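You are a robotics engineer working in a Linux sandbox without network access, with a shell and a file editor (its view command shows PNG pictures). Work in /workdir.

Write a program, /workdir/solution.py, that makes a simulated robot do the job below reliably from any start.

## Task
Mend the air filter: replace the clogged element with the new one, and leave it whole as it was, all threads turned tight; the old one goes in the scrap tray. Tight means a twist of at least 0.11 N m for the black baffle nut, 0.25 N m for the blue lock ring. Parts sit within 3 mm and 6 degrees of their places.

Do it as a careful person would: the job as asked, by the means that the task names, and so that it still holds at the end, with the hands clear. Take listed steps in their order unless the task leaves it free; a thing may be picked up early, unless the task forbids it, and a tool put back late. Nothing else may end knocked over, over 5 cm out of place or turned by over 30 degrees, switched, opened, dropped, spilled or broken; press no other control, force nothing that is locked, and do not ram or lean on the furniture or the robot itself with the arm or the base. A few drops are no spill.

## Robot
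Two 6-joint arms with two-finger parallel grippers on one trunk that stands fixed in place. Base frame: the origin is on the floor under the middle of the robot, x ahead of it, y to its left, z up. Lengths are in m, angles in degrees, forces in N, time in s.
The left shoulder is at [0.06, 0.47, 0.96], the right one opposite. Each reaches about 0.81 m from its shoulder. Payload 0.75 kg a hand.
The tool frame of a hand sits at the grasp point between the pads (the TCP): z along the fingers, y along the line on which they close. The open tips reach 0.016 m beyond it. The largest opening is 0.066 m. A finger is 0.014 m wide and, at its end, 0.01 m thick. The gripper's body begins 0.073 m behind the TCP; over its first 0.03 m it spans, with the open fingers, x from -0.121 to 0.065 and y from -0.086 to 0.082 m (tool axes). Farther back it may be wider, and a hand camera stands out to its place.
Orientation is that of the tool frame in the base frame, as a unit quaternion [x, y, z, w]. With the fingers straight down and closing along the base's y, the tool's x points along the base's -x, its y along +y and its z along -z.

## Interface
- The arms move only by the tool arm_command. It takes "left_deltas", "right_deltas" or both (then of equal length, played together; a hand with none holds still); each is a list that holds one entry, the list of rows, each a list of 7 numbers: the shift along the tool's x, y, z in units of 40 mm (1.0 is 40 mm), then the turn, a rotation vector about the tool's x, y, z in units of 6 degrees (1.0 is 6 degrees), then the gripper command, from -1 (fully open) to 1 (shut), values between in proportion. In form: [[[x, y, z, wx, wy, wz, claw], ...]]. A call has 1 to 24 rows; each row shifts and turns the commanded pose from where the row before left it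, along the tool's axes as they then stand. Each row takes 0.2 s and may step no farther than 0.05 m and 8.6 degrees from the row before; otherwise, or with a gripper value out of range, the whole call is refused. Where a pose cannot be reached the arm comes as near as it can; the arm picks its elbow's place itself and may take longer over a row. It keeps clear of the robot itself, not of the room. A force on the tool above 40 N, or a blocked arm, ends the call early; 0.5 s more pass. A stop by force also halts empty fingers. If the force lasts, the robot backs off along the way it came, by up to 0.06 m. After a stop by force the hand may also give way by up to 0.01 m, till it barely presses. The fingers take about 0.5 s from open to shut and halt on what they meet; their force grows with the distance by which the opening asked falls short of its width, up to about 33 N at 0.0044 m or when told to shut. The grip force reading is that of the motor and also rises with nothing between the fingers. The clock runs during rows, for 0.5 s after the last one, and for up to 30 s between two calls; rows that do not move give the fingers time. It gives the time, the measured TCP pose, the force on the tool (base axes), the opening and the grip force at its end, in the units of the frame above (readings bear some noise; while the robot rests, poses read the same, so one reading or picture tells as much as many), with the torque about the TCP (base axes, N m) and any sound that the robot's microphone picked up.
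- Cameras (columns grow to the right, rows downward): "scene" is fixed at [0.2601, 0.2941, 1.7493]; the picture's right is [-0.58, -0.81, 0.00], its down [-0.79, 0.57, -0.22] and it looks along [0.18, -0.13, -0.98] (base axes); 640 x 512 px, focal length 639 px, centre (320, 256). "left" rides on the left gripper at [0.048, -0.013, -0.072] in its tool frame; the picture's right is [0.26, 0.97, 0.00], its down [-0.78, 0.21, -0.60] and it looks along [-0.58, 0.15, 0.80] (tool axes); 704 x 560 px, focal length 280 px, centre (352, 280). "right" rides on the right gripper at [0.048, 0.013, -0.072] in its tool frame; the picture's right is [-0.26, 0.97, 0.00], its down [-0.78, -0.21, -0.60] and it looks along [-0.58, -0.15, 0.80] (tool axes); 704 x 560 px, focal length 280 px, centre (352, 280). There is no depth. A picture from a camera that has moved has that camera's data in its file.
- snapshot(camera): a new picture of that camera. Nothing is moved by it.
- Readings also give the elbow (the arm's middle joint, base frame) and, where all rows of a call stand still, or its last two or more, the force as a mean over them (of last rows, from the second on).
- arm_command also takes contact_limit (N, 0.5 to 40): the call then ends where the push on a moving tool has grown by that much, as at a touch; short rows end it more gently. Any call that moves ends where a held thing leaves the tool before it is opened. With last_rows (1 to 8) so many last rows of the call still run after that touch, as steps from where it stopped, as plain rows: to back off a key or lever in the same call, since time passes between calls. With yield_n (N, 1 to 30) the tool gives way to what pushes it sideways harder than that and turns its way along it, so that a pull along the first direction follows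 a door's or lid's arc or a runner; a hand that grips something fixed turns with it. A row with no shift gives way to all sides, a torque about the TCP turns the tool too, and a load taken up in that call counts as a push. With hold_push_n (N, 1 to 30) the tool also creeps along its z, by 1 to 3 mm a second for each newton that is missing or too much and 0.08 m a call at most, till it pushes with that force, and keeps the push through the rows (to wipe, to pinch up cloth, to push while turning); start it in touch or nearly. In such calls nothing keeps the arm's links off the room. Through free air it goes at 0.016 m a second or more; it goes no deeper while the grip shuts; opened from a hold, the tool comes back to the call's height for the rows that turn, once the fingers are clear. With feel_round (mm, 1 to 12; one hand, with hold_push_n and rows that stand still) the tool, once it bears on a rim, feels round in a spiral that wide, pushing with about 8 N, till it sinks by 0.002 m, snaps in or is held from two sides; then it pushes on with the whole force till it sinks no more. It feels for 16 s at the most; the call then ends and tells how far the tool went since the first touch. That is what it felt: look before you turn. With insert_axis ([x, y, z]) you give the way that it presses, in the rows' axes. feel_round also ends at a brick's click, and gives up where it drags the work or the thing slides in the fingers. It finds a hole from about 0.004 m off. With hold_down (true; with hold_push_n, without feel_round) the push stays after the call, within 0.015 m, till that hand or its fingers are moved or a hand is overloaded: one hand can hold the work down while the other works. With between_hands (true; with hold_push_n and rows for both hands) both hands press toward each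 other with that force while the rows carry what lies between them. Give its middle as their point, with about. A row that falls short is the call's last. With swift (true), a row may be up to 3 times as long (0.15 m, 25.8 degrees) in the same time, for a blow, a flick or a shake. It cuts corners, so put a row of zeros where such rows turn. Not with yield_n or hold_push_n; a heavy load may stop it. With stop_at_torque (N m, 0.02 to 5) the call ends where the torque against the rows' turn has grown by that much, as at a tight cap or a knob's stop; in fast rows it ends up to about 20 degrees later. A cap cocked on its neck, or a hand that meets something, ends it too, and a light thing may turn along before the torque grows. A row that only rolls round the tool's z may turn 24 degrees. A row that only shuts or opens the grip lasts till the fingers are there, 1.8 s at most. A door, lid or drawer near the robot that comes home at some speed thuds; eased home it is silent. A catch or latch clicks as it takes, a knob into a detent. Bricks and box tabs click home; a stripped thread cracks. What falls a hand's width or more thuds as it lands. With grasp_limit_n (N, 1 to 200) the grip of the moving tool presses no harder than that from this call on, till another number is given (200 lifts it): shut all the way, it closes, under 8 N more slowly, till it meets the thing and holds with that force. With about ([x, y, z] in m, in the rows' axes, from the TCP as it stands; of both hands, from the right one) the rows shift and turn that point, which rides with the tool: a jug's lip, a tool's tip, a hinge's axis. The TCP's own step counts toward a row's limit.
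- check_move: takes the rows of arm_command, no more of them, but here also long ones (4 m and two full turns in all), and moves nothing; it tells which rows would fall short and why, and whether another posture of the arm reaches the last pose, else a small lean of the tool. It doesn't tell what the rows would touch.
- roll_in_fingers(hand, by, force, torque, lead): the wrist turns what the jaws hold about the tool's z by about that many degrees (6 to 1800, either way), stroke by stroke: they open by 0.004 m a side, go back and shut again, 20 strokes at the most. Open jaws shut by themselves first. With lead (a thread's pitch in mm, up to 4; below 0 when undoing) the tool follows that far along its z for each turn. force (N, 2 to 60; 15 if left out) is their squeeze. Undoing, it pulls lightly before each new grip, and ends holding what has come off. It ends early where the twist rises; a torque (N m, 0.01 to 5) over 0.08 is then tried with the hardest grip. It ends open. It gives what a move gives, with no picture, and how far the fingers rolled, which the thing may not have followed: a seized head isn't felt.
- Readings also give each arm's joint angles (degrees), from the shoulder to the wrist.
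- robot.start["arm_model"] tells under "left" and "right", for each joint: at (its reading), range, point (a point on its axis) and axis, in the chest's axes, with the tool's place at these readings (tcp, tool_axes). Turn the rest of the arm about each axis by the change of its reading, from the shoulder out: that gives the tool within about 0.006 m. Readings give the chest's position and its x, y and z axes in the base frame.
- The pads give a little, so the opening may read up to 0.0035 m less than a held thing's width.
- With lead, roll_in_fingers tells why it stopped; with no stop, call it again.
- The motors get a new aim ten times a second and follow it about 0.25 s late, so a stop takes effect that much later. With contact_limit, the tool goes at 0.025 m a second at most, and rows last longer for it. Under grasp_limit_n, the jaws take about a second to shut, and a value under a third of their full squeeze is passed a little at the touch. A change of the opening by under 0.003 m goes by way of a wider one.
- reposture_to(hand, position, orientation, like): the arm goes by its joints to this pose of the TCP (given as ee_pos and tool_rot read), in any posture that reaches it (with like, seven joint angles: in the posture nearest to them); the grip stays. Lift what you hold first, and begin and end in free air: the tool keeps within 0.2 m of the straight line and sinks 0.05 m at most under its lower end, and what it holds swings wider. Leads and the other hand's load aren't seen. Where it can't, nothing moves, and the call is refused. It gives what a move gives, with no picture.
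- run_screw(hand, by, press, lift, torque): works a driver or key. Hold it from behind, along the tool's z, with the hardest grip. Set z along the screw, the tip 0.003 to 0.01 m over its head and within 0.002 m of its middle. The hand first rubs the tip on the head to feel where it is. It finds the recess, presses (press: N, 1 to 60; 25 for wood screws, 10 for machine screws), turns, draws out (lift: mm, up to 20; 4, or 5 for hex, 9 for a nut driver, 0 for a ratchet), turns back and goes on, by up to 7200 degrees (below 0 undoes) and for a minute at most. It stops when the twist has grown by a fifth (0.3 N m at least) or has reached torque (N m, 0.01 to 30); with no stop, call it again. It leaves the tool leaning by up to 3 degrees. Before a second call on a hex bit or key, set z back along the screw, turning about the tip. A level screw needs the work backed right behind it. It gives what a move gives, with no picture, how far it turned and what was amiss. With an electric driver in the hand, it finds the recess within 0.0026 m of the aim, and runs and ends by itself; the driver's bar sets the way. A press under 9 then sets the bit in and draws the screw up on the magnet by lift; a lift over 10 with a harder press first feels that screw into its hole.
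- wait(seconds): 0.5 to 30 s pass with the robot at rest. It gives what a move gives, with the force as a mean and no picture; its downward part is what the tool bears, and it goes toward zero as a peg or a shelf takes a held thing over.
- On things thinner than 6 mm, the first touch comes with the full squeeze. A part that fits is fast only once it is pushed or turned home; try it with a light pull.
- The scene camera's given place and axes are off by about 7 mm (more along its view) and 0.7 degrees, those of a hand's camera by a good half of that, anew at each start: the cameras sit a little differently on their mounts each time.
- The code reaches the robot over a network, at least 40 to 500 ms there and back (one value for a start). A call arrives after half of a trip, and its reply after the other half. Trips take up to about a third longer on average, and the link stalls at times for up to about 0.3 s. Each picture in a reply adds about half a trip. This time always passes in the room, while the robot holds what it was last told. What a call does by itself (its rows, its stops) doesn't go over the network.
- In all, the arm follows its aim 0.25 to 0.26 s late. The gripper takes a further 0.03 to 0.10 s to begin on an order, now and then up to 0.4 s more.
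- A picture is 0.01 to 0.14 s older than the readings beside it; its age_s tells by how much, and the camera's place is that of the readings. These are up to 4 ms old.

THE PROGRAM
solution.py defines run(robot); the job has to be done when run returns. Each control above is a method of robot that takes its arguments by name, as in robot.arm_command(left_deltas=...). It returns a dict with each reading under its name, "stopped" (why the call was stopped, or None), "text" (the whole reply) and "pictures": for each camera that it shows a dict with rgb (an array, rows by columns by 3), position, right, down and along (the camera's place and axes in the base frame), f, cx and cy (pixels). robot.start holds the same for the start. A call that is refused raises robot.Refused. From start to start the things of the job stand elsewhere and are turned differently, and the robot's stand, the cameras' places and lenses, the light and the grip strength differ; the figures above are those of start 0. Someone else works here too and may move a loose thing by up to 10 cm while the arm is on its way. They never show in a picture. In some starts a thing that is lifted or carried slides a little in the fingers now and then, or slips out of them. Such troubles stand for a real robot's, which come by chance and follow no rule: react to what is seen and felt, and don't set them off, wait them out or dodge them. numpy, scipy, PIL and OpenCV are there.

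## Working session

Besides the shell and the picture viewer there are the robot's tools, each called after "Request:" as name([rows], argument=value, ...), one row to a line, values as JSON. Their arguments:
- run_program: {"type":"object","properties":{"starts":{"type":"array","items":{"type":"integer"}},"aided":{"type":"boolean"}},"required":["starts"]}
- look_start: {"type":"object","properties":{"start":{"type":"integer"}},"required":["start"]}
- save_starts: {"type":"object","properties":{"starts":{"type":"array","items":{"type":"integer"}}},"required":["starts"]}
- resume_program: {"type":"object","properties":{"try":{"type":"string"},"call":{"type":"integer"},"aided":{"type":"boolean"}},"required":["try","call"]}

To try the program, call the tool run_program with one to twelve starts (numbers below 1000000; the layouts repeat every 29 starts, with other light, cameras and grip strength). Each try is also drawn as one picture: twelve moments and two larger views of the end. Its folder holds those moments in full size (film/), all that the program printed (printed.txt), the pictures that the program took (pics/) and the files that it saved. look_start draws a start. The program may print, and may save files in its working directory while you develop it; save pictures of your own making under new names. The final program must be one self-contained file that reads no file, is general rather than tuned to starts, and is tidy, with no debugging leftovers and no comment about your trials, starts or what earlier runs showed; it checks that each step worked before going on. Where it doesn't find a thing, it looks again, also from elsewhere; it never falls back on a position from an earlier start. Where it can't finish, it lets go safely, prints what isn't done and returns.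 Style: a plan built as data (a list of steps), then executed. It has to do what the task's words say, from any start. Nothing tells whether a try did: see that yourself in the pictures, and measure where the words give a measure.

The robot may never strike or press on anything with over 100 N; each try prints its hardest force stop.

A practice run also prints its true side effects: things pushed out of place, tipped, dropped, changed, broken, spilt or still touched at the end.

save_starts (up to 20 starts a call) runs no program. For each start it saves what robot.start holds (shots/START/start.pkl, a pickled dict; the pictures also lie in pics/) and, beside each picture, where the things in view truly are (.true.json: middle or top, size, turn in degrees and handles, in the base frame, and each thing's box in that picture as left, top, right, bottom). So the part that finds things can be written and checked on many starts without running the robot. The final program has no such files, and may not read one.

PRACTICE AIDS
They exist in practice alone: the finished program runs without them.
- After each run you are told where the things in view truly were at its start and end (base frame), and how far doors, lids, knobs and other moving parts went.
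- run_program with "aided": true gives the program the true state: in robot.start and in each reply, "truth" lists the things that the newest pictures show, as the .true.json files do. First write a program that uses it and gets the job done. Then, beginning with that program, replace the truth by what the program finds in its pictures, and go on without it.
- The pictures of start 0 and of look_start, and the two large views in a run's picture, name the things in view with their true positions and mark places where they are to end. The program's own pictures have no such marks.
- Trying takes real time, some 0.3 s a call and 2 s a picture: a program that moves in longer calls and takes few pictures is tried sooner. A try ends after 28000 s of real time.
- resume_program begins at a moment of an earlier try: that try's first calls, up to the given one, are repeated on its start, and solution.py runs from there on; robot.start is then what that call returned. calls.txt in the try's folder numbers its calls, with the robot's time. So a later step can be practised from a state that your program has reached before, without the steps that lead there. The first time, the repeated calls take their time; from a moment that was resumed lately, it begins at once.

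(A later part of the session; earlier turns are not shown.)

View /tmp/end613_622b.png

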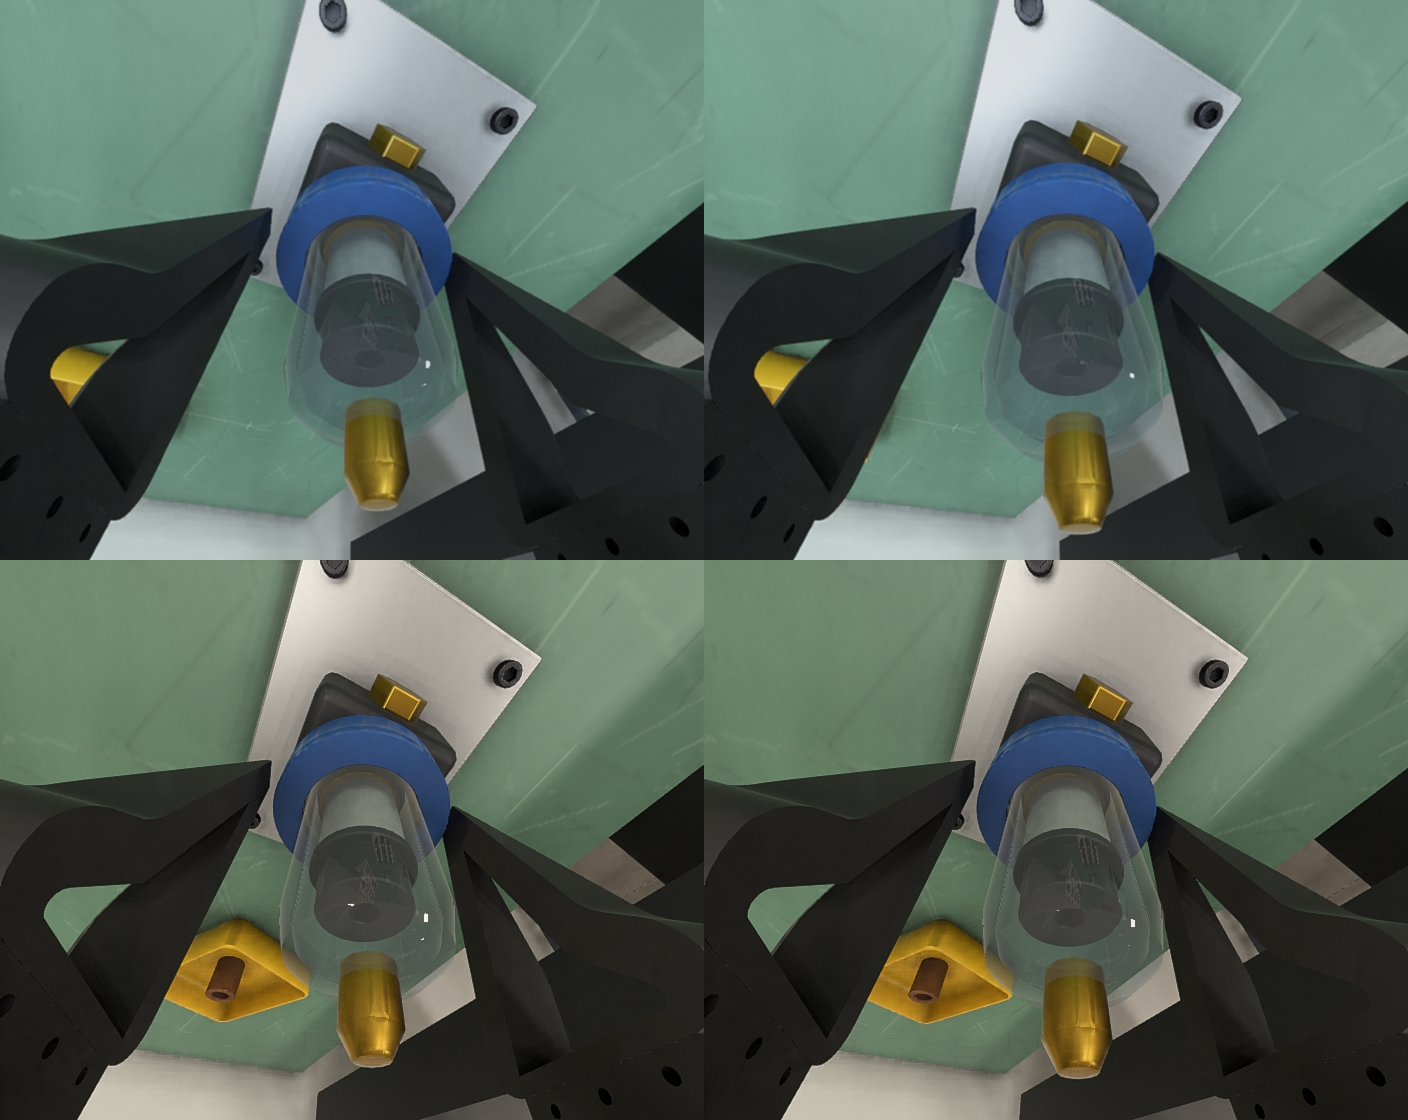

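Request:
run_program(starts=[624,625,626,627,628,629,630,631,632,633,634,635])

```text
start 624: the program ran to its end; ended at 795 s after 430 calls; force stops 0; side effects: none; picture: runs/048_start624/film.png
truly, at the start (base frame, m): yellow swirl ring middle [0.415, 0.08, 0.796], turned -90.0 degrees; new element middle [0.453, 0.252, 0.755], turned 78.0 degrees; clear filter bowl middle [0.415, 0.08, 0.831], turned -90.0 degrees; black baffle nut middle [0.415, 0.08, 0.836], turned -90.0 degrees; blue lock ring middle [0.415, 0.08, 0.797], turned -90.0 degrees; clogged element middle [0.415, 0.08, 0.814], turned -90.0 degrees; filter scrap top [0.345, 0.321, 0.744], turned -118.0 degrees; scrap tray middle [0.345, 0.321, 0.754], turned -118.0 degrees; leaflet middle [0.647, 0.088, 0.873], turned -82.0 degrees
truly, at the end (base frame, m): yellow swirl ring middle [0.415, 0.08, 0.796], turned -90.0 degrees; new element middle [0.416, 0.08, 0.814], turned 119.0 degrees; clear filter bowl middle [0.415, 0.079, 0.831], turned -90.0 degrees; black baffle nut middle [0.415, 0.08, 0.836], turned 33.0 degrees; blue lock ring middle [0.415, 0.08, 0.797], turned 125.0 degrees; clogged element middle [0.348, 0.32, 0.759], turned -75.0 degrees; filter scrap top [0.345, 0.32, 0.744], turned -118.0 degrees; green abrasive flap middle [0.381, -0.494, 0.766], turned 0.0 degrees; blue abrasive flap middle [0.445, -0.494, 0.766], turned 0.0 degrees; blue abrasive flap middle [0.381, -0.54, 0.766], turned 0.0 degrees; scrap tray middle [0.345, 0.32, 0.754], turned -118.0 degrees; red abrasive flap middle [0.445, -0.54, 0.766], turned 0.0 degrees; red abrasive flap middle [0.509, -0.494, 0.766], turned 0.0 degrees; red abrasive flap middle [0.381, -0.586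, 0.766], turned 0.0 degrees; cream flap holder middle [0.445, -0.54, 0.747], turned -90.0 degrees; green abrasive flap middle [0.445, -0.586, 0.766], turned 0.0 degrees
The filter is mended and the clogged element is in the scrap tray.

start 625: the program ran to its end; ended at 937 s after 454 calls; force stops 0; side effects: none; picture: runs/048_start625/film.png
truly, at the start (base frame, m): yellow swirl ring middle [0.415, 0.13, 0.796], turned -90.0 degrees; new element middle [0.294, -0.058, 0.755], turned -55.0 degrees; clear filter bowl middle [0.415, 0.13, 0.831], turned -90.0 degrees; black baffle nut middle [0.415, 0.13, 0.836], turned -90.0 degrees; blue lock ring middle [0.415, 0.13, 0.797], turned -90.0 degrees; clogged element middle [0.415, 0.13, 0.814], turned -90.0 degrees; filter scrap top [0.334, 0.284, 0.744], turned -69.0 degrees; scrap tray middle [0.334, 0.284, 0.754], turned -69.0 degrees; leaflet middle [0.678, 0.029, 0.873], turned -94.0 degrees
truly, at the end (base frame, m): new element middle [0.415, 0.13, 0.814], turned -54.0 degrees; clear filter bowl middle [0.416, 0.13, 0.831], turned -89.0 degrees; black baffle nut middle [0.415, 0.13, 0.836], turned 12.0 degrees; blue lock ring middle [0.415, 0.13, 0.797], turned 149.0 degrees; clogged element middle [0.335, 0.284, 0.759], turned -60.0 degrees; filter scrap top [0.334, 0.284, 0.744], turned -69.0 degrees; green abrasive flap middle [0.381, -0.444, 0.766], turned 0.0 degrees; blue abrasive flap middle [0.381, -0.49, 0.766], turned 0.0 degrees; blue abrasive flap middle [0.445, -0.444, 0.766], turned 0.0 degrees; red abrasive flap middle [0.445, -0.49, 0.766], turned 0.0 degrees; red abrasive flap middle [0.381, -0.536, 0.766], turned 0.0 degrees; green abrasive flap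 middle [0.445, -0.536, 0.766], turned 0.0 degrees; cream flap holder middle [0.445, -0.49, 0.747], turned -90.0 degrees; red abrasive flap middle [0.509, -0.444, 0.766], turned 0.0 degrees; scrap tray middle [0.334, 0.284, 0.754], turned -69.0 degrees; blue abrasive flap middle [0.509, -0.49, 0.766], turned 0.0 degrees
The filter is mended and the clogged element is in the scrap tray.

start 626: the program ran to its end; ended at 891 s after 478 calls; force stops 0; side effects: none; picture: runs/048_start626/film.png
truly, at the start (base frame, m): yellow swirl ring middle [0.465, 0.08, 0.796], turned -90.0 degrees; new element middle [0.485, -0.096, 0.755], turned -11.0 degrees; clear filter bowl middle [0.465, 0.08, 0.831], turned -90.0 degrees; black baffle nut middle [0.465, 0.08, 0.836], turned -90.0 degrees; blue lock ring middle [0.465, 0.08, 0.797], turned -90.0 degrees; clogged element middle [0.465, 0.08, 0.814], turned -90.0 degrees; filter scrap top [0.516, 0.344, 0.744], turned -72.0 degrees; scrap tray middle [0.516, 0.344, 0.754], turned -72.0 degrees; leaflet middle [0.734, 0.2, 0.873], turned -100.0 degrees
truly, at the end (base frame, m): yellow swirl ring middle [0.465, 0.08, 0.796], turned -90.0 degrees; new element middle [0.465, 0.08, 0.814], turned -11.0 degrees; clear filter bowl middle [0.465, 0.08, 0.831], turned -90.0 degrees; black baffle nut middle [0.465, 0.08, 0.836], turned 30.0 degrees; blue lock ring middle [0.465, 0.08, 0.797], turned 134.0 degrees; clogged element middle [0.517, 0.339, 0.759], turned -60.0 degrees; filter scrap top [0.516, 0.344, 0.744], turned -72.0 degrees; green abrasive flap middle [0.431, -0.494, 0.766], turned 0.0 degrees; blue abrasive flap middle [0.431, -0.54, 0.766], turned 0.0 degrees; blue abrasive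 flap middle [0.495, -0.494, 0.766], turned 0.0 degrees; red abrasive flap middle [0.495, -0.54, 0.766], turned 0.0 degrees; red abrasive flap middle [0.431, -0.586, 0.766], turned 0.0 degrees; scrap tray middle [0.516, 0.344, 0.754], turned -72.0 degrees; cream flap holder middle [0.495, -0.54, 0.747], turned -90.0 degrees; red abrasive flap middle [0.559, -0.494, 0.766], turned 0.0 degrees; green abrasive flap middle [0.495, -0.586, 0.766], turned 0.0 degrees
The filter is mended and the clogged element is in the scrap tray.

start 627: the program ran to its end; ended at 953 s after 461 calls; force stops 0; side effects: none; picture: runs/048_start627/film.png
truly, at the start (base frame, m): yellow swirl ring middle [0.415, 0.08, 0.796], turned -90.0 degrees; new element middle [0.456, -0.107, 0.755], turned 76.0 degrees; clear filter bowl middle [0.415, 0.08, 0.831], turned -90.0 degrees; black baffle nut middle [0.415, 0.08, 0.836], turned -90.0 degrees; blue lock ring middle [0.415, 0.08, 0.797], turned -90.0 degrees; clogged element middle [0.415, 0.08, 0.814], turned -90.0 degrees; filter scrap top [0.456, 0.263, 0.744], turned -77.0 degrees; scrap tray middle [0.456, 0.263, 0.754], turned -77.0 degrees; leaflet middle [0.672, 0.22, 0.873], turned -82.0 degrees
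truly, at the end (base frame, m): yellow swirl ring middle [0.415, 0.08, 0.796], turned -90.0 degrees; new element middle [0.415, 0.08, 0.814], turned 74.0 degrees; clear filter bowl middle [0.415, 0.079, 0.831], turned -90.0 degrees; black baffle nut middle [0.415, 0.08, 0.836], turned -8.0 degrees; blue lock ring middle [0.415, 0.08, 0.797], turned 93.0 degrees; clogged element middle [0.459, 0.263, 0.759], turned 180.0 degrees; filter scrap top [0.456, 0.263, 0.744], turned -77.0 degrees; green abrasive flap middle [0.381, -0.494, 0.766], turned 0.0 degrees; blue abrasive flap middle [0.445, -0.494, 0.766], turned 0.0 degrees; blue abrasive flap middle [0.381, -0.54, 0.766], turned 0.0 degrees; red abrasive flap middle [0.445, -0.54, 0.766], turned 0.0 degrees; red abrasive flap middle [0.509, -0.494, 0.766], turned 0.0 degrees; red abrasive flap middle [0.381, -0.586, 0.766], turned 0.0 degrees; cream flap holder middle [0.445, -0.54, 0.747], turned -90.0 degrees; blue abrasive flap middle [0.509, -0.54, 0.766], turned 0.0 degrees; green abrasive flap middle [0.445, -0.586, 0.766], turned 0.0 degrees
The filter is mended and the clogged element is in the scrap tray.

start 628: the program ran to its end; ended at 1022 s after 471 calls; force stops 0; side effects: none; picture: runs/048_start628/film.png
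truly, at the start (base frame, m): yellow swirl ring middle [0.415, 0.08, 0.796], turned -90.0 degrees; new element middle [0.385, -0.173, 0.755], turned -164.0 degrees; clear filter bowl middle [0.415, 0.08, 0.831], turned -90.0 degrees; black baffle nut middle [0.415, 0.08, 0.836], turned -90.0 degrees; blue lock ring middle [0.415, 0.08, 0.797], turned -90.0 degrees; clogged element middle [0.415, 0.08, 0.814], turned -90.0 degrees; filter scrap top [0.372, 0.308, 0.744], turned -125.0 degrees; scrap tray middle [0.372, 0.308, 0.754], turned -125.0 degrees; leaflet middle [0.642, 0.086, 0.873], turned -93.0 degrees
truly, at the end (base frame, m): new element middle [0.415, 0.08, 0.814], turned -166.0 degrees; clear filter bowl middle [0.415, 0.08, 0.831], turned -90.0 degrees; black baffle nut middle [0.415, 0.08, 0.836], turned -4.0 degrees; blue lock ring middle [0.415, 0.08, 0.797], turned 75.0 degrees; clogged element middle [0.374, 0.306, 0.759], turned -105.0 degrees; filter scrap top [0.372, 0.307, 0.744], turned -125.0 degrees; green abrasive flap middle [0.381, -0.494, 0.766], turned 0.0 degrees; blue abrasive flap middle [0.445, -0.494, 0.766], turned 0.0 degrees; blue abrasive flap middle [0.381, -0.54, 0.766], turned 0.0 degrees; scrap tray middle [0.372, 0.307, 0.754], turned -125.0 degrees; red abrasive flap middle [0.445, -0.54, 0.766], turned 0.0 degrees; red abrasive flap middle [0.509, -0.494, 0.766], turned 0.0 degrees; red abrasive flap middle [0.381, -0.586, 0.766], turned 0.0 degrees; cream flap holder middle [0.445, -0.54, 0.747], turned -90.0 degrees; green abrasive flap middle [0.445, -0.586, 0.766], turned 0.0 degrees; green abrasive flap middle [0.509, -0.586, 0.766], turned 0.0 degrees
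The filter is mended and the clogged element is in the scrap tray.

start 629: the program ran to its end; ended at 845 s after 505 calls; force stops 0; side effects: none; picture: runs/048_start629/film.png
truly, at the start (base frame, m): yellow swirl ring middle [0.365, 0.13, 0.796], turned -90.0 degrees; new element middle [0.368, -0.044, 0.755], turned -29.0 degrees; clear filter bowl middle [0.365, 0.13, 0.831], turned -90.0 degrees; black baffle nut middle [0.365, 0.13, 0.836], turned -90.0 degrees; blue lock ring middle [0.365, 0.13, 0.797], turned -90.0 degrees; clogged element middle [0.365, 0.13, 0.814], turned -90.0 degrees; filter scrap top [0.311, 0.392, 0.744], turned -92.0 degrees; leaflet middle [0.623, 0.022, 0.873], turned -102.0 degrees; scrap tray middle [0.311, 0.392, 0.754], turned -92.0 degrees
truly, at the end (base frame, m): yellow swirl ring middle [0.365, 0.13, 0.796], turned -89.0 degrees; new element middle [0.365, 0.13, 0.814], turned -29.0 degrees; clear filter bowl middle [0.365, 0.13, 0.831], turned -90.0 degrees; black baffle nut middle [0.365, 0.13, 0.836], turned 83.0 degrees; blue lock ring middle [0.365, 0.13, 0.797], turned 146.0 degrees; clogged element middle [0.313, 0.391, 0.759], turned -60.0 degrees; filter scrap top [0.312, 0.392, 0.744], turned -92.0 degrees; green abrasive flap middle [0.331, -0.444, 0.766], turned 0.0 degrees; blue abrasive flap middle [0.395, -0.444, 0.766], turned 0.0 degrees; blue abrasive flap middle [0.331, -0.49, 0.766], turned 0.0 degrees; red abrasive flap middle [0.395, -0.49, 0.766], turned 0.0 degrees; scrap tray middle [0.312, 0.392, 0.754], turned -92.0 degrees; red abrasive flap middle [0.459, -0.444, 0.766], turned 0.0 degrees; red abrasive flap middle [0.331, -0.536, 0.766], turned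 0.0 degrees; green abrasive flap middle [0.395, -0.536, 0.766], turned 0.0 degrees; blue abrasive flap middle [0.459, -0.49, 0.766], turned 0.0 degrees
The filter is mended and the clogged element is in the scrap tray.

start 630: the program ran to its end; ended at 1048 s after 492 calls; force stops 0; side effects: none; picture: runs/048_start630/film.png
truly, at the start (base frame, m): yellow swirl ring middle [0.465, 0.08, 0.796], turned -90.0 degrees; new element middle [0.484, -0.104, 0.755], turned 168.0 degrees; clear filter bowl middle [0.465, 0.08, 0.831], turned -90.0 degrees; black baffle nut middle [0.465, 0.08, 0.836], turned -90.0 degrees; blue lock ring middle [0.465, 0.08, 0.797], turned -90.0 degrees; clogged element middle [0.465, 0.08, 0.814], turned -90.0 degrees; filter scrap top [0.459, 0.346, 0.744], turned -77.0 degrees
truly, at the end (base frame, m): yellow swirl ring middle [0.465, 0.08, 0.796], turned -90.0 degrees; new element middle [0.465, 0.08, 0.814], turned 152.0 degrees; clear filter bowl middle [0.465, 0.081, 0.831], turned -91.0 degrees; black baffle nut middle [0.465, 0.08, 0.836], turned -5.0 degrees; blue lock ring middle [0.465, 0.08, 0.797], turned 127.0 degrees; clogged element middle [0.455, 0.344, 0.759], turned -60.0 degrees; filter scrap top [0.459, 0.346, 0.744], turned -77.0 degrees; green abrasive flap middle [0.431, -0.494, 0.766], turned 0.0 degrees; blue abrasive flap middle [0.431, -0.54, 0.766], turned 0.0 degrees; blue abrasive flap middle [0.495, -0.494, 0.766], turned 0.0 degrees; scrap tray middle [0.459, 0.346, 0.754], turned -77.0 degrees; red abrasive flap middle [0.495, -0.54, 0.766], turned 0.0 degrees; red abrasive flap middle [0.431, -0.586, 0.766], turned 0.0 degrees; cream flap holder middle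 [0.495, -0.54, 0.747], turned -90.0 degrees; red abrasive flap middle [0.559, -0.494, 0.766], turned 0.0 degrees; green abrasive flap middle [0.495, -0.586, 0.766], turned 0.0 degrees
The filter is mended and the clogged element is in the scrap tray.

start 631: the program ran to its end; ended at 848 s after 485 calls; force stops 0; side effects: none; picture: runs/048_start631/film.png
truly, at the start (base frame, m): yellow swirl ring middle [0.315, 0.08, 0.796], turned -90.0 degrees; new element middle [0.352, -0.095, 0.755], turned -116.0 degrees; clear filter bowl middle [0.315, 0.08, 0.831], turned -90.0 degrees; black baffle nut middle [0.315, 0.08, 0.836], turned -90.0 degrees; blue lock ring middle [0.315, 0.08, 0.797], turned -90.0 degrees; clogged element middle [0.315, 0.08, 0.814], turned -90.0 degrees; filter scrap top [0.424, 0.245, 0.744], turned -90.0 degrees; scrap tray middle [0.424, 0.245, 0.754], turned -90.0 degrees; leaflet middle [0.619, 0.196, 0.873], turned -93.0 degrees
truly, at the end (base frame, m): yellow swirl ring middle [0.315, 0.08, 0.796], turned -90.0 degrees; new element middle [0.315, 0.08, 0.814], turned -117.0 degrees; clear filter bowl middle [0.315, 0.08, 0.831], turned -88.0 degrees; black baffle nut middle [0.315, 0.08, 0.836], turned 11.0 degrees; blue lock ring middle [0.315, 0.08, 0.797], turned 146.0 degrees; clogged element middle [0.424, 0.24, 0.759], turned 150.0 degrees; filter scrap top [0.424, 0.245, 0.744], turned -90.0 degrees; blue abrasive flap middle [0.345, -0.494, 0.766], turned 0.0 degrees; red abrasive flap middle [0.409, -0.494, 0.766], turned 0.0 degrees; green abrasive flap middle [0.281, -0.494, 0.766], turned 0.0 degrees; red abrasive flap middle [0.345, -0.54, 0.766], turned 0.0 degrees; blue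 abrasive flap middle [0.409, -0.54, 0.766], turned 0.0 degrees; blue abrasive flap middle [0.281, -0.54, 0.766], turned 0.0 degrees; cream flap holder middle [0.345, -0.54, 0.747], turned -90.0 degrees; green abrasive flap middle [0.345, -0.586, 0.766], turned 0.0 degrees; green abrasive flap middle [0.409, -0.586, 0.766], turned 0.0 degrees
The filter is mended and the clogged element is in the scrap tray.

start 632: the program ran to its end; ended at 965 s after 499 calls; force stops 0; side effects: none; picture: runs/048_start632/film.png
truly, at the start (base frame, m): yellow swirl ring middle [0.365, 0.08, 0.796], turned -90.0 degrees; new element middle [0.358, -0.115, 0.755], turned 94.0 degrees; clear filter bowl middle [0.365, 0.08, 0.831], turned -90.0 degrees; black baffle nut middle [0.365, 0.08, 0.836], turned -90.0 degrees; blue lock ring middle [0.365, 0.08, 0.797], turned -90.0 degrees; clogged element middle [0.365, 0.08, 0.814], turned -90.0 degrees; filter scrap top [0.344, 0.253, 0.744], turned -72.0 degrees; scrap tray middle [0.344, 0.253, 0.754], turned -72.0 degrees; leaflet middle [0.6, 0.129, 0.873], turned -105.0 degrees
truly, at the end (base frame, m): new element middle [0.365, 0.081, 0.814], turned 95.0 degrees; clear filter bowl middle [0.365, 0.08, 0.831], turned -6.0 degrees; black baffle nut middle [0.365, 0.08, 0.836], turned -2.0 degrees; blue lock ring middle [0.365, 0.08, 0.797], turned 156.0 degrees; clogged element middle [0.347, 0.252, 0.759], turned -44.0 degrees; filter scrap top [0.344, 0.252, 0.744], turned -72.0 degrees; green abrasive flap middle [0.331, -0.494, 0.766], turned 0.0 degrees; blue abrasive flap middle [0.395, -0.494, 0.766], turned 0.0 degrees; red abrasive flap middle [0.459, -0.494, 0.766], turned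 0.0 degrees; blue abrasive flap middle [0.331, -0.54, 0.766], turned 0.0 degrees; red abrasive flap middle [0.395, -0.54, 0.766], turned 0.0 degrees; blue abrasive flap middle [0.459, -0.54, 0.766], turned 0.0 degrees; cream flap holder middle [0.395, -0.54, 0.747], turned -90.0 degrees; red abrasive flap middle [0.331, -0.586, 0.766], turned 0.0 degrees; green abrasive flap middle [0.395, -0.586, 0.766], turned 0.0 degrees; scrap tray middle [0.344, 0.252, 0.754], turned -72.0 degrees
The filter is mended and the clogged element is in the scrap tray.

start 633: the program ran to its end; ended at 889 s after 469 calls; force stops 0; side effects: none; picture: runs/048_start633/film.png
truly, at the start (base frame, m): yellow swirl ring middle [0.415, 0.08, 0.796], turned -90.0 degrees; new element middle [0.527, -0.077, 0.755], turned -152.0 degrees; clear filter bowl middle [0.415, 0.08, 0.831], turned -90.0 degrees; black baffle nut middle [0.415, 0.08, 0.836], turned -90.0 degrees; blue lock ring middle [0.415, 0.08, 0.797], turned -90.0 degrees; clogged element middle [0.415, 0.08, 0.814], turned -90.0 degrees; filter scrap top [0.347, 0.3, 0.744], turned -94.0 degrees; scrap tray middle [0.347, 0.3, 0.754], turned -94.0 degrees; leaflet middle [0.736, -0.046, 0.873], turned -92.0 degrees
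truly, at the end (base frame, m): clogged element middle [0.349, 0.3, 0.759], turned -75.0 degrees; filter scrap top [0.347, 0.3, 0.744], turned -94.0 degrees; green abrasive flap middle [0.381, -0.494, 0.766], turned 0.0 degrees; blue abrasive flap middle [0.445, -0.494, 0.766], turned 0.0 degrees; blue abrasive flap middle [0.381, -0.54, 0.766], turned 0.0 degrees; scrap tray middle [0.347, 0.3, 0.754], turned -94.0 degrees; red abrasive flap middle [0.445, -0.54, 0.766], turned 0.0 degrees; red abrasive flap middle [0.509, -0.494, 0.766], turned 0.0 degrees; red abrasive flap middle [0.381, -0.586, 0.766], turned 0.0 degrees; cream flap holder middle [0.445, -0.54, 0.747], turned -90.0 degrees; green abrasive flap middle [0.445, -0.586, 0.766], turned 0.0 degrees; blue abrasive flap middle [0.509, -0.54, 0.766], turned 0.0 degrees; green abrasive flap middle [0.509, -0.586, 0.766], turned 0.0 degrees
The filter is mended and the clogged element is in the scrap tray.

start 634: the program ran to its end; ended at 112 s after 79 calls; force stops 0; side effects: none; picture: runs/048_start634/film.png
truly, at the start (base frame, m): yellow swirl ring middle [0.465, 0.08, 0.796], turned -90.0 degrees; new element middle [0.516, -0.171, 0.755], turned -12.0 degrees; clear filter bowl middle [0.465, 0.08, 0.831], turned -90.0 degrees; black baffle nut middle [0.465, 0.08, 0.836], turned -90.0 degrees; blue lock ring middle [0.465, 0.08, 0.797], turned -90.0 degrees; clogged element middle [0.465, 0.08, 0.814], turned -90.0 degrees; filter scrap top [0.526, 0.312, 0.744], turned -98.0 degrees; scrap tray middle [0.526, 0.312, 0.754], turned -98.0 degrees
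truly, at the end (base frame, m): yellow swirl ring middle [0.465, 0.08, 0.796], turned -90.0 degrees; new element middle [0.516, -0.171, 0.755], turned -12.0 degrees; clear filter bowl middle [0.465, 0.08, 0.831], turned -90.0 degrees; black baffle nut middle [0.465, 0.08, 0.836], turned -90.0 degrees; blue lock ring middle [0.465, 0.08, 0.797], turned -90.0 degrees; clogged element middle [0.465, 0.08, 0.814], turned -90.0 degrees; filter scrap top [0.526, 0.312, 0.744], turned -98.0 degrees; scrap tray middle [0.526, 0.312, 0.754], turned -98.0 degrees
Trying to find the filter: the right hand's camera does not make out the filter's plate.
Trying to find the filter: the right hand's camera does not make out the filter's plate.
Trying to find the filter: the right hand's camera does not make out the filter's plate.
Trying to find the filter: the right hand's camera does not make out the filter's plate.
Trying to find the filter: the right hand's camera does not make out the filter's plate.
Not done: find the filter; find the scrap tray and the new element; unscrew the lock ring; set the bowl and its ring aside; unscrew the baffle nut; set the baffle nut aside; put the clogged element in the scrap tray; put the new element on the filter; put the baffle nut on the stud; turn the baffle nut tight; put the bowl and its ring back; turn the lock ring tight; see that the clogged element still lies in the scrap tray; take the hands clear.

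start 635: the program ran to its end; ended at 739 s after 431 calls; force stops 0; side effects: none; picture: runs/048_start635/film.png
truly, at the start (base frame, m): yellow swirl ring middle [0.365, 0.13, 0.796], turned -90.0 degrees; new element middle [0.485, 0.077, 0.755], turned 78.0 degrees; clear filter bowl middle [0.365, 0.13, 0.831], turned -90.0 degrees; black baffle nut middle [0.365, 0.13, 0.836], turned -90.0 degrees; blue lock ring middle [0.365, 0.13, 0.797], turned -90.0 degrees; clogged element middle [0.365, 0.13, 0.814], turned -90.0 degrees; filter scrap top [0.434, 0.325, 0.744], turned -76.0 degrees; scrap tray middle [0.434, 0.325, 0.754], turned -76.0 degrees; leaflet middle [0.674, 0.022, 0.873], turned -101.0 degrees
truly, at the end (base frame, m): new element middle [0.365, 0.13, 0.814], turned 78.0 degrees; clear filter bowl middle [0.365, 0.13, 0.831], turned -89.0 degrees; black baffle nut middle [0.365, 0.13, 0.836], turned 32.0 degrees; blue lock ring middle [0.365, 0.13, 0.797], turned 149.0 degrees; clogged element middle [0.434, 0.324, 0.759], turned -60.0 degrees; filter scrap top [0.434, 0.325, 0.744], turned -76.0 degrees; green abrasive flap middle [0.331, -0.444, 0.766], turned 0.0 degrees; blue abrasive flap middle [0.395, -0.444, 0.766], turned 0.0 degrees; blue abrasive flap middle [0.331, -0.49, 0.766], turned 0.0 degrees; red abrasive flap middle [0.395, -0.49, 0.766], turned 0.0 degrees; red abrasive flap middle [0.459, -0.444, 0.766], turned 0.0 degrees; red abrasive flap middle [0.331, -0.536, 0.766], turned 0.0 degrees; green abrasive flap middle [0.395, -0.536, 0.766], turned 0.0 degrees; blue abrasive flap middle [0.459, -0.49, 0.766], turned 0.0 degrees; cream flap holder middle [0.395, -0.49, 0.747], turned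 -90.0 degrees; scrap tray middle [0.434, 0.325, 0.754], turned -76.0 degrees
The filter is mended and the clogged element is in the scrap tray.
```

```bash
cd /workdir; ls runs/048_start634/pics/*.png | xargs -n1 basename | tr '\n' ' '; echo; sed -n 420,900p solution.py
```

```text
000_left.png 000_right.png 000_scene.png 004_right.png 007_right.png 009_right.png 012_right.png 014_right.png 016_right.png 023_right.png 026_right.png 028_right.png 031_right.png 033_right.png 036_right.png 043_right.png 045_right.png 048_right.png 050_right.png 053_right.png 055_right.png 062_right.png 064_right.png 067_right.png 069_right.png 072_right.png 074_right.png 081_right.png 084_right.png 086_right.png 089_right.png 091_right.png 093_right.png 

def bowl_model(eye):
    return ring_model(eye) + [("yellow", silhouette(eye, DRAIN, 24))]


@dataclass(eq=False)
class Part:
    """A loose round part. Heights are those of its underside."""

    name: str
    colour: str
    columns: list
    model: object            # its outlines against the bench ...
    close_model: object      # ... and in the fingers or on the filter
    grip_height: float       # of the TCP above its underside
    width: float             # between the pads
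    lying_tilt: float
    rest: float              # its height when set on the filter
    leeway: float            # how much higher it may seem when it sits there
    sink: float = 0.0        # how much farther the hand goes down once it rests
    reversible: bool = False
    pose: object = None      # where it was last seen
    turn: float = 0.0        # how far carrying it has turned it
    lost: bool = False

    def __post_init__(self):
        self.radius, self.height = self.columns[0][0], self.columns[-1][2]
        self.points = np.concatenate([circle(radius, z, 16)[0] for radius, *ends in self.columns for z in ends])
        self.waist = np.mean(max((ends for _, *ends in self.columns), key=np.ptp)) * UP
        self.gape = min(OPEN, self.width + 0.024)

    def resting(self, tilt):
        """Its pose on the bench, tipped by this much towards x, with its middle over the origin."""
        pose = frame(turned((0, tilt, 0)))
        points = apply(pose, self.points)
        pose[:3, 3] = -apply(pose, (0, 0, self.columns[0][2] / 2))[0], 0, -points[:, 2].min()
        return pose

    def lit_points(self, pose):
        """Points on the faces that are turned upward at this pose."""
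        radius, low, high = self.columns[0]
        side, _, outward = joined(*[circle(0.95 * radius, z, 24) for z in np.linspace(low, high, 5)[1:4]])
        faces = [circle(0.8 * radius, z, 24)[0] for z, sign in ((low, -1), (high, 1)) if sign * pose[2, 2] > 0.7]
        return apply(pose, np.concatenate(faces + [side[outward @ pose[2, :3] > 0.7]]))

    @property
    def on_filter(self):
        return self.pose is not None and norm(self.pose[:2, 3]) < 0.015 and self.pose[2, 3] > 0.04

    @property
    def sits(self):
        aside, above = norm(self.pose[:2, 3]), self.pose[2, 3] - self.rest
        return aside < 0.003 and -0.008 < above < self.leeway and tilt_of(self.pose) < 6


@dataclass
class Thread:
    """How a part is screwed on."""

    name: str
    part: Part
    model: object
    grip_height: float
    width: float
    pitch: float
    seat: float              # the part's height when screwed home
    tight: float             # the twist at which it counts as tight
    gauged: bool = False     # whether seat is as the camera has seen it

# ---------------------------------------------------------------- arms

class Arm:
    """One arm, steered in the bench frame: the origin lies on the bench under the filter's axis.

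    The true joint angles are the readings plus offsets that are learnt from pictures of the filter's
    plate. Each joint trails its command by its sag plus its friction, so commands lead by as much.
    Waist and wrist are counted anticlockwise as seen from above.
    """

    FRICTION = np.array([0.15, 1.2, 0.28, 0.1, 0.1, 0.15])
    OFFSET_SPREAD = np.array([2.5, 0.6, 0.6, 5.0, 2.0, 4.0])

    def __init__(self, robot, name):
        self.robot, self.name = robot, name
        model, chest = robot.start["arm_model"][name], np.array(robot.start["chest position"])
        axes = np.array(robot.start["chest axes"]).T
        self.home = frame(Rotation.from_matrix(axes @ np.array(model["tool_axes"]).T).as_matrix(),
                          axes @ model["tcp"] + chest)
        self.pivots = np.array(model["point"])[JOINTS] @ axes.T + chest
        self.axes = unit(np.array(model["axis"])[JOINTS] @ axes.T)
        self.signs = np.sign([self.axes[0, 2], 1, 1, 1, 1, -self.axes[5] @ self.home[:3, 2]])
        self.axes *= self.signs[:, None]
        self.pivots[5], self.axes[5] = self.home[:3, 3], -self.home[:3, 2]
        self.zero = np.array(model["at"])[JOINTS] * self.signs
        self.limits = np.sort(np.array(model["range"])[JOINTS] * self.signs[:, None])
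        self.state = np.zeros(10)        # six joint offsets, then the bench frame's x, y, z and yaw
        self.covariance = np.diag(np.r_[self.OFFSET_SPREAD, 0.02, 0.02, 0.01, 5.0] ** 2)
        self.sag = np.array([0.0, -1.05, 0.6, 0.0, -0.6, 0.0])
        self.claw = -1.0
        self.load, self.hold = None, None        # the part in the fingers and its pose in the tool frame
        self.calibrated = self.placed = False
        self.read(robot.start)
        self.command = self.joints.copy()
        self.last_look = self.joints.copy()
        self.mount = inv(self.forward(self.joints)[0]) @ View(robot.start["pictures"][name]).pose

    def forward(self, joints):
        """The tool's pose in the base frame at these joint angles, and its Jacobian (per radian)."""
        chain, axes, pivots = np.eye(4), [], []
        for axis, pivot, angle in zip(self.axes, self.pivots, joints - self.zero):
            axes.append(chain[:3, :3] @ axis)
            pivots.append(apply(chain, pivot))
            rotation = turned(axis * angle)
            chain = chain @ frame(rotation, pivot - rotation @ pivot)
        tool = chain @ self.home
        return tool, np.c_[np.cross(axes, tool[:3, 3] - np.array(pivots)), axes].T

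    def tool_at(self, state):
        return inv(standing(state[6:9], state[9])) @ self.forward(self.joints + state[:6])[0]

    @property
    def tool(self):
        return self.tool_at(self.state)

    @property
    def bench(self):
        """The bench frame's pose in the base frame."""
        return standing(self.state[6:9], self.state[9])

    @property
    def shoulder(self):
        return apply(inv(self.bench), self.pivots[1])

    @property
    def slant(self):
        """The angle between the carried part's axis and the fingers."""
        return math.degrees(math.atan2(self.hold[0, 2], -self.hold[2, 2]))

    def bearing(self, point):
        """The yaw at which the wrist stands in the middle of its range over this point."""
        return math.degrees(math.atan2(point[1] - self.shoulder[1], point[0] - self.shoulder[0]))

    def solve(self, tool, seed=None):
        """The joint readings at which the tool truly has this pose, or None."""
        if seed is None:
            bearing = self.bearing(tool[:3, 3])
            seed = np.array([bearing, 30, 70, 0, 80, wrap(yaw_of(tool) - bearing)])
        goal, joints = self.bench @ tool, seed + self.state[:6]
        for _ in range(25):
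            now, jacobian = self.forward(joints)
            miss = np.r_[goal[:3, 3] - now[:3, 3], np.radians(turn_of(goal[:3, :3] @ now[:3, :3].T))]
            if abs(miss).max() < 1e-5:
                joints = joints - self.state[:6]
                margin = np.array([2, 4, 12, 2, 2, 2])
                inside = (joints > self.limits[:, 0] + margin) & (joints < self.limits[:, 1] - margin)
                return joints if inside.all() and joints[4] > 15 else None
            step = np.degrees(np.linalg.solve(jacobian.T @ jacobian + 1e-6 * np.eye(6), jacobian.T @ miss))
            joints = joints + step / max(1, abs(step).max() / 20)
        return None

    def in_reach(self, tool):
        """This pose, leant outward as far as the arm needs to reach it."""
        across = np.cross(UP, unit((tool[:3, 3] - self.shoulder) * (1, 1, 0)))
        for lean in range(0, 61, 5):
            if self.solve(tipped(tool, -lean * across)) is not None:
                return tipped(tool, -lean * across)
        raise Trouble(f"the {self.name} hand cannot reach {np.round(tool[:3, 3], 3)}")

    def read(self, reply):
        """Take in a reply; the TCP's position refines the rounded joint angles."""
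        self.reply = reply
        joints = np.array(reply[self.name + "_joint angles"])[JOINTS] * self.signs
        tool, jacobian = self.forward(joints)
        slope = np.radians(jacobian[:3])
        miss = np.array(reply[self.name + "_ee_pos"]) - tool[:3, 3]
        self.joints = joints + slope.T @ np.linalg.solve(slope @ slope.T + 0.005 ** 2 * np.eye(3), miss)
        self.opening = reply[self.name + "_opening"]
        return reply

    def play(self, commands, **options):
        """Send joint commands as rows. Returns False if a stop asked for in options ended them."""
        rows, pose = [], self.forward(self.command)[0]
        for command in commands:
            target = self.forward(command)[0]
            step = difference(pose, target)
            turn = np.degrees(step[3:])
            rolls = norm(step[:3]) < 1e-6 and norm(turn[:2]) < 1e-4
            parts = max(1, math.ceil(norm(step[:3]) / 0.048), math.ceil(norm(turn) / (23.9 if rolls else 8.5)))
            for part in range(parts):
                shift = turned(-turn * part / parts) @ step[:3] / parts
                row = np.r_[shift / 0.04, turn / parts / 6, self.claw]
                rows.append([0.0 if abs(value) < 1e-7 else float(value) for value in row])
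            pose = target
        self.command = commands[-1]
        for first in range(0, len(rows), 24):
            reply = self.read(self.robot.arm_command(**{self.name + "_deltas": [rows[first:first + 24]]}, **options))
            if reply["stopped"]:
                self.command = self.joints.copy()
            elif "out of reach" in reply["text"]:
                self.command = self.joints + self.sag
            if self.load and self.opening < self.load.width - 0.008:
                part = self.unload()
                x, y, _ = self.tool[:3, 3]
                part.pose, part.lost = standing((x, y, part.rest * (math.hypot(x, y) < 0.015))), True
                raise Trouble(f"the {part.name} slipped out of the fingers")
            if reply["stopped"] and "stop_at_torque" in options and "torque" in reply["stopped"]:
                return False
            if reply["stopped"]:
                raise Trouble(f"the {self.name} arm was stopped ({reply['stopped']})")
        return True

    def follow(self, path, learn):
        """Run through joint readings, each command leading by the sag and the friction, and end relaxed."""
        commands, last = [], self.joints
        lead = self.command - self.joints - self.sag
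        for joints in path:
            way = np.where(abs(joints - last) > 0.03, np.sign(joints - last), 0)
            wanted = np.where(way != 0, way * self.FRICTION, np.clip(lead, -self.FRICTION, self.FRICTION))
            if abs(wanted - lead)[1] > 1 and abs(joints - last)[:5].max() < 3:
                commands.append(last + self.sag + lead + 0.85 * (wanted - lead))
            lead, last = wanted, joints
            commands.append(joints + self.sag + lead)
        self.play(commands + [commands[-1]] * 2 + [path[-1] + self.sag])
        if learn:
            self.sag += 0.4 * np.clip(np.where(way != 0, path[-1] - self.joints, 0), -1, 1)

    def line(self, target, step):
        """Joint readings along the straight way to a pose."""
        start, path, joints = self.tool, [], self.joints
        end = self.solve(target)
        if end is None:
            raise Trouble(f"the {self.name} hand cannot reach {np.round(target[:3, 3], 3)}")
        roll = joints[0] + joints[5] - end[0] - end[5]
        rest = turn_of(target[:3, :3] @ (start[:3, :3] @ turned((0, 0, roll))).T)
        shift = target[:3, 3] - start[:3, 3]
        count = max(1, math.ceil(norm(shift) / step), math.ceil((abs(roll) + norm(rest)) / 7.5))
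        for share in np.arange(1, count) / count:
            rotation = turned(rest * share) @ start[:3, :3] @ turned((0, 0, roll * share))
            joints = self.solve(frame(rotation, start[:3, 3] + shift * share), joints)
            if joints is None:
                return [self.joints + (end - self.joints) * k / count for k in range(1, count + 1)]
            path.append(joints)
        return path + [end]

    def move(self, target, step=0.03, within=None, learn=True):
        """Go straight to a pose; with within, correct until the TCP is that near. Returns the miss."""
        for _ in range(7):
            self.follow(self.line(target, step), learn)
            miss = target[:3, 3] - self.tool[:3, 3]
            if within is None or (norm(miss[:2]) < within and abs(miss[2]) < 2 * within):
                break
        return miss

    def ease(self):
        """Stop pressing on whatever the hand bears on."""
        self.play([self.joints + self.sag])

    def roll(self, wrist, step=23.5, **options):
        """Turn the wrist alone to this reading; rising readings undo a thread."""
        end = np.r_[self.command[:5], wrist]
        count = max(1, math.ceil(abs(wrist - self.command[5]) / step))
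        path = [self.command + (end - self.command) * k / count for k in range(1, count + 1)]
        return self.play(path + [end] * 2, **options)

    def twist(self):
        """The torque with which the wrist is turning a thread home."""
        return self.reply[self.name + "_ft_torque"][2]

    def take(self, part, hold):
        self.load, self.hold = part, hold
        part.turn -= yaw_of(self.tool)

    def unload(self):
        part, self.load = self.load, None
        part.turn += yaw_of(self.tool)
        return part

    def open(self, opening=OPEN):
        if self.load:
            self.unload()
        self.claw = max(-1.0, 1 - 2 * opening / OPEN)
        self.play([self.command])

    def shut(self, force, width):
        """Shut the fingers on something this wide."""
        self.claw = 1.0
        self.play([self.command], grasp_limit_n=force)
        if not -0.005 < self.opening - width < 0.0075:
            raise Trouble(f"the fingers shut to {self.opening:.4f} m instead of {width:.4f} m")

    def look(self):
        view = View(self.robot.snapshot(camera=self.name)["pictures"][self.name])
        view.pose = self.tool @ self.mount
        for piece in finger_hulls(self.opening):
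            view.blind |= covered(view, apply(self.tool, piece)) > 0
        return view

    def find_mount(self):
        """Place the camera on the hand by where it sees the open fingers."""
        view = self.look()
        view.blind[:], view.pose = False, self.mount
        fit = Fit(view, finger_model(OPEN), np.eye(4), [0.005] * 3 + [0.008] * 3, (24, 16, 8, 4, 2.5, 2))
        if fit.support > 0.75:
            self.mount = inv(fit.pose) @ self.mount
        return fit.support > 0.75

    def place_by(self, view, model, guess=None):
        """Update the joint offsets and the bench frame from a view of the filter's base."""
        travel = abs(self.joints - self.last_look)[:5].max()
        covariance = self.covariance + np.diag(np.r_[np.full(6, 0.04 + 0.006 * travel), np.zeros(4)] ** 2)

        def seen(state):
            return inv(self.tool_at(state) @ self.mount)

        expected = seen(self.state)
        slope = np.array([difference(expected, seen(self.state + 1e-4 * axis)) / 1e-4 for axis in np.eye(10)]).T
        doubt = np.sqrt(np.diag(slope @ covariance @ slope.T))
        if guess is None:
            guess = sweep(view, model, np.eye(4), 0.018, 0.003) if doubt[:2].max() > 0.003 else np.eye(4)
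        reaches = (12, 8, 4, 2.5, 2) if doubt[:2].max() > 0.0015 else (6, 4, 2.5, 2)
        fit = Fit(view, model, guess, np.maximum(3 * doubt, [0.004] * 3 + [0.02] * 3), reaches)
        if fit.count < 70 or fit.support < 0.75 or fit.count - 2 * fit.missing < 60:
            return False
        scatter = 0.5 * max(1.0, 130 / fit.count) ** 2       # in pixels; a partial view counts for less
        noise = inv(fit.information / scatter ** 2 + np.eye(6)) + np.diag([1e-4] * 3 + [5e-4] * 3) ** 2
        gain = covariance @ slope.T @ inv(slope @ covariance @ slope.T + noise)
        measured, estimate = inv(view.pose) @ fit.pose, self.state
        for _ in range(3):
            estimate = self.state + gain @ (difference(seen(estimate), measured) + slope @ (estimate - self.state))
        self.state, self.covariance = estimate, (np.eye(10) - gain @ slope) @ covariance
        self.last_look = self.joints.copy()
        view.pose = self.tool @ self.mount
        return True

# ---------------------------------------------------------------- the bench

CELL = 0.004
PLATE = np.array([(x, y, z) for x in (-0.05, 0.05) for y in (-0.07, 0.07) for z in (0, 0.008)])
HOUSING = np.concatenate([circle(radius, z, 12)[0] for radius, z in ((0.037, 0.008), (0.037, 0.045), (0.012, 0.07))])
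LOOKALIKES = {"white": PLATE, "black": HOUSING}      # what, of the filter itself, has a loose part's colour
GRID = np.array([[(x, y, 0.0) for y in np.arange(-0.52, 0.52, CELL)] for x in np.arange(-0.4, 0.4, CELL)])


def from_above(view, colour, height):
    """A colour's mask on the grid, taken at a height over the bench, and which cells the view shows."""
    pixels = view.project(GRID + height * UP)
    seen = view.sees(pixels)
    return view.sample(view.colour[colour], pixels) * seen, seen


def covered(view, points):
    """The mask of what a convex thing covers in a view."""
    hull = cv2.convexHull(np.clip(view.project(points), -3000, 3000).astype(np.int32))
    return cv2.dilate(cv2.fillConvexPoly(np.zeros(view.blind.shape, np.float32), hull, 1), np.ones((7, 7), np.uint8))


def box_mean(image, size):
    return ndimage.uniform_filter(image, 2 * round(size / CELL / 2) + 1)


def find_filter(view, levels):
    """The best supported pose of the closed filter in a view, sought at these levels of the bench."""
    base = base_model([(0.032, 0.04, 0.075), (0.022, 0.06, 0.135)])

    def model(eye):
        seat = RING_SEAT * UP
        return base(eye) + [(channel, (points + seat, *rest)) for channel, (points, *rest) in ring_model(eye - seat)]

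    blue = cv2.dilate(np.uint8(view.colour["blue"]), np.ones((5, 5)))
    count, _, sizes, middles = cv2.connectedComponentsWithStats(blue)
    best = (0.0, None)
    for blob in sorted(range(1, count), key=lambda blob: -sizes[blob, 4])[:4]:
        for bench in levels:
            place = view.on_level(middles[blob], bench + 0.06) - 0.06 * UP
            across = sizes[blob, 2:4].max() * norm(place + 0.06 * UP - view.pose[:3, 3]) / view.f
            if 0.035 < across < 0.13:
                guess = sweep(view, model, standing(place), 0.016, 0.004, range(-90, 90, 10), 0.004)
                fit = Fit(view, model, guess, [0.02] * 3 + [0.08] * 3, (8, 5, 3, 2))
                if fit.count > 70 and tilt_of(fit.pose) < 12 and fit.support > best[0]:
                    best = fit.support, fit.pose
        if best[0] > 0.6:
            break
    return best


def find_tray(view):
    """The corners of the yellow tray, if the view shows most of it."""
    yellow, _ = from_above(view, "yellow", 0.024)
    labels, count = ndimage.label(ndimage.binary_opening(yellow > 0.5, iterations=2))
    for label in range(1, count + 1):
        cells = GRID[labels == label][:, :2].astype(np.float32)
        box = cv2.minAreaRect(cells)
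        if len(cells) * CELL ** 2 > 0.005 and 0.08 < min(box[1]) and 0.1 < max(box[1]) < 0.16:
            return np.c_[cv2.boxPoints(box), np.zeros(4)]
    return None


def share_of(view, colours, points):
    """Which share of these points shows one of the colours; 0 if few of them are in view."""
    pixels = view.project(points)
    pixels = pixels[view.sees(pixels)]
    if len(pixels) < 0.3 * len(points):
        return 0.0
    return sum(view.sample(view.colour[colour], pixels) for colour in colours).mean()


def fit_part(view, part, guess, span=0.012, yaws=(0,)):
    """How well, and at which pose near the guess, a view shows the part as it stands or lies."""
    model = part.model
    if guess[2, 3] > 0.04:
        model, span = part.close_model, 0.0
    if span:
        guess = sweep(view, model, guess, span, 0.002, yaws, 0.002)
    lying = abs(guess[2, 2]) < 0.7
    spread = [0.003, 0.004, 0.004, 0.2, 0.03, 1e-4] if lying else [0.004, 0.004, 0.003, 0.008, 0.008, 1e-4]
    fit = Fit(view, model, guess, spread, (5, 3, 2, 2))
    if fit.count < 24 or share_of(view, [part.colour], part.lit_points(fit.pose)) < 0.5:
        return 0.0, guess
    return fit.support, fit.pose


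def stands_free(view, points):
    """Whether a view shows bench, tray or the filter's plate round most of a thing."""
    inside = covered(view, points)
    around = (cv2.dilate(inside, np.ones((7, 7))) > inside) & ~view.blind
    ground = view.colour["green"] + view.colour["yellow"] + covered(view, PLATE) > 0
    return view.sees(view.project(points)).mean() > 0.5 and ground[around].mean() > 0.55


def search_part(view, part):
    """The best supported pose of a part anywhere on the bench, in whichever way it has come to rest."""
    mask, _ = from_above(view, part.colour, 0.75 * part.columns[0][2])
    if part.colour in LOOKALIKES:
        mask *= 1 - view.sample(covered(view, LOOKALIKES[part.colour]), view.project(GRID + part.waist))
    score = box_mean(mask, 1.6 * part.radius) - box_mean(mask, 5 * part.radius)
    peaks = (score > 0.15) & (score == ndimage.maximum_filter(score, 9)) & (norm(GRID, axis=-1) > 0.045)
    halo = circle(2.4 * part.radius, 0, 24)[0]
    places = [place for place in GRID[peaks][np.argsort(-score[peaks])]
              if norm(place) < 0.08 or share_of(view, ["green", "yellow"], place + halo) > 0.3]
    best = (0.0, None)
    for place in places[:6]:
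        leeway = 0.008 + 0.025 * norm(place - view.pose[:3, 3])
        for tilt, yaws, handicap in ((0, (0,), 0), (180, (0,), 0.15), (part.lying_tilt, range(0, 360, 15), 0.03)):
            support, pose = fit_part(view, part, standing(place) @ part.resting(tilt), 0.016, yaws)
            points = apply(pose, part.points)
            rests = abs(points[:, 2].min() - 0.003) < leeway and norm(points[:, :2], axis=1).min() > 0.03
            if support - handicap > best[0] and rests and stands_free(view, points):
                best = support - handicap, pose
    return best

# ---------------------------------------------------------------- the job

PINCH = 0.008        # the pads bear this far beyond the TCP
OVER_STUD = 0.112    # a part held this high clears the filter's stud
STROKE = 150         # the wrist's reading at either end of a stroke
LIGHT, FIRM, HARDEST = 10, 20, 200       # grips


class Job:
    """What is known of the bench, and the steps of the job."""

    def __init__(self, robot):
        self.robot = robot
        self.arms = [Arm(robot, "left"), Arm(robot, "right")]
        self.hand = self.arms[0]
        element = dict(grip_height=0.028, width=0.0236, lying_tilt=90, rest=0.059, leeway=0.003, reversible=True)
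        self.parts = {
            "bowl": Part("bowl", "blue", RING + BOWL + DRAIN, bowl_model, bowl_model,
                         grip_height=0.050, width=0.0368, lying_tilt=100, rest=0.0544, leeway=0.0035, sink=0.005),
            "nut": Part("baffle nut", "black", NUT, nut_model, close_nut_model,
                        grip_height=0.021, width=0.0215, lying_tilt=103, rest=0.095, leeway=0.0005),
            "old": Part("clogged element", "brown", ELEMENT, element_model, close_element_model, **element),
            "new": Part("new element", "white", ELEMENT, element_model, close_element_model, **element),
        }
        self.threads = {
            "ring": Thread("lock ring", self.parts["bowl"], ring_model,
                           grip_height=0.0206, width=0.0577, pitch=0.002, seat=RING_SEAT, tight=0.25),
            "nut": Thread("baffle nut", self.parts["nut"], close_nut_model,
                          grip_height=0.0225, width=0.0215, pitch=0.001, seat=0.089, tight=0.11),
        }
        for thread in self.threads.values():
```

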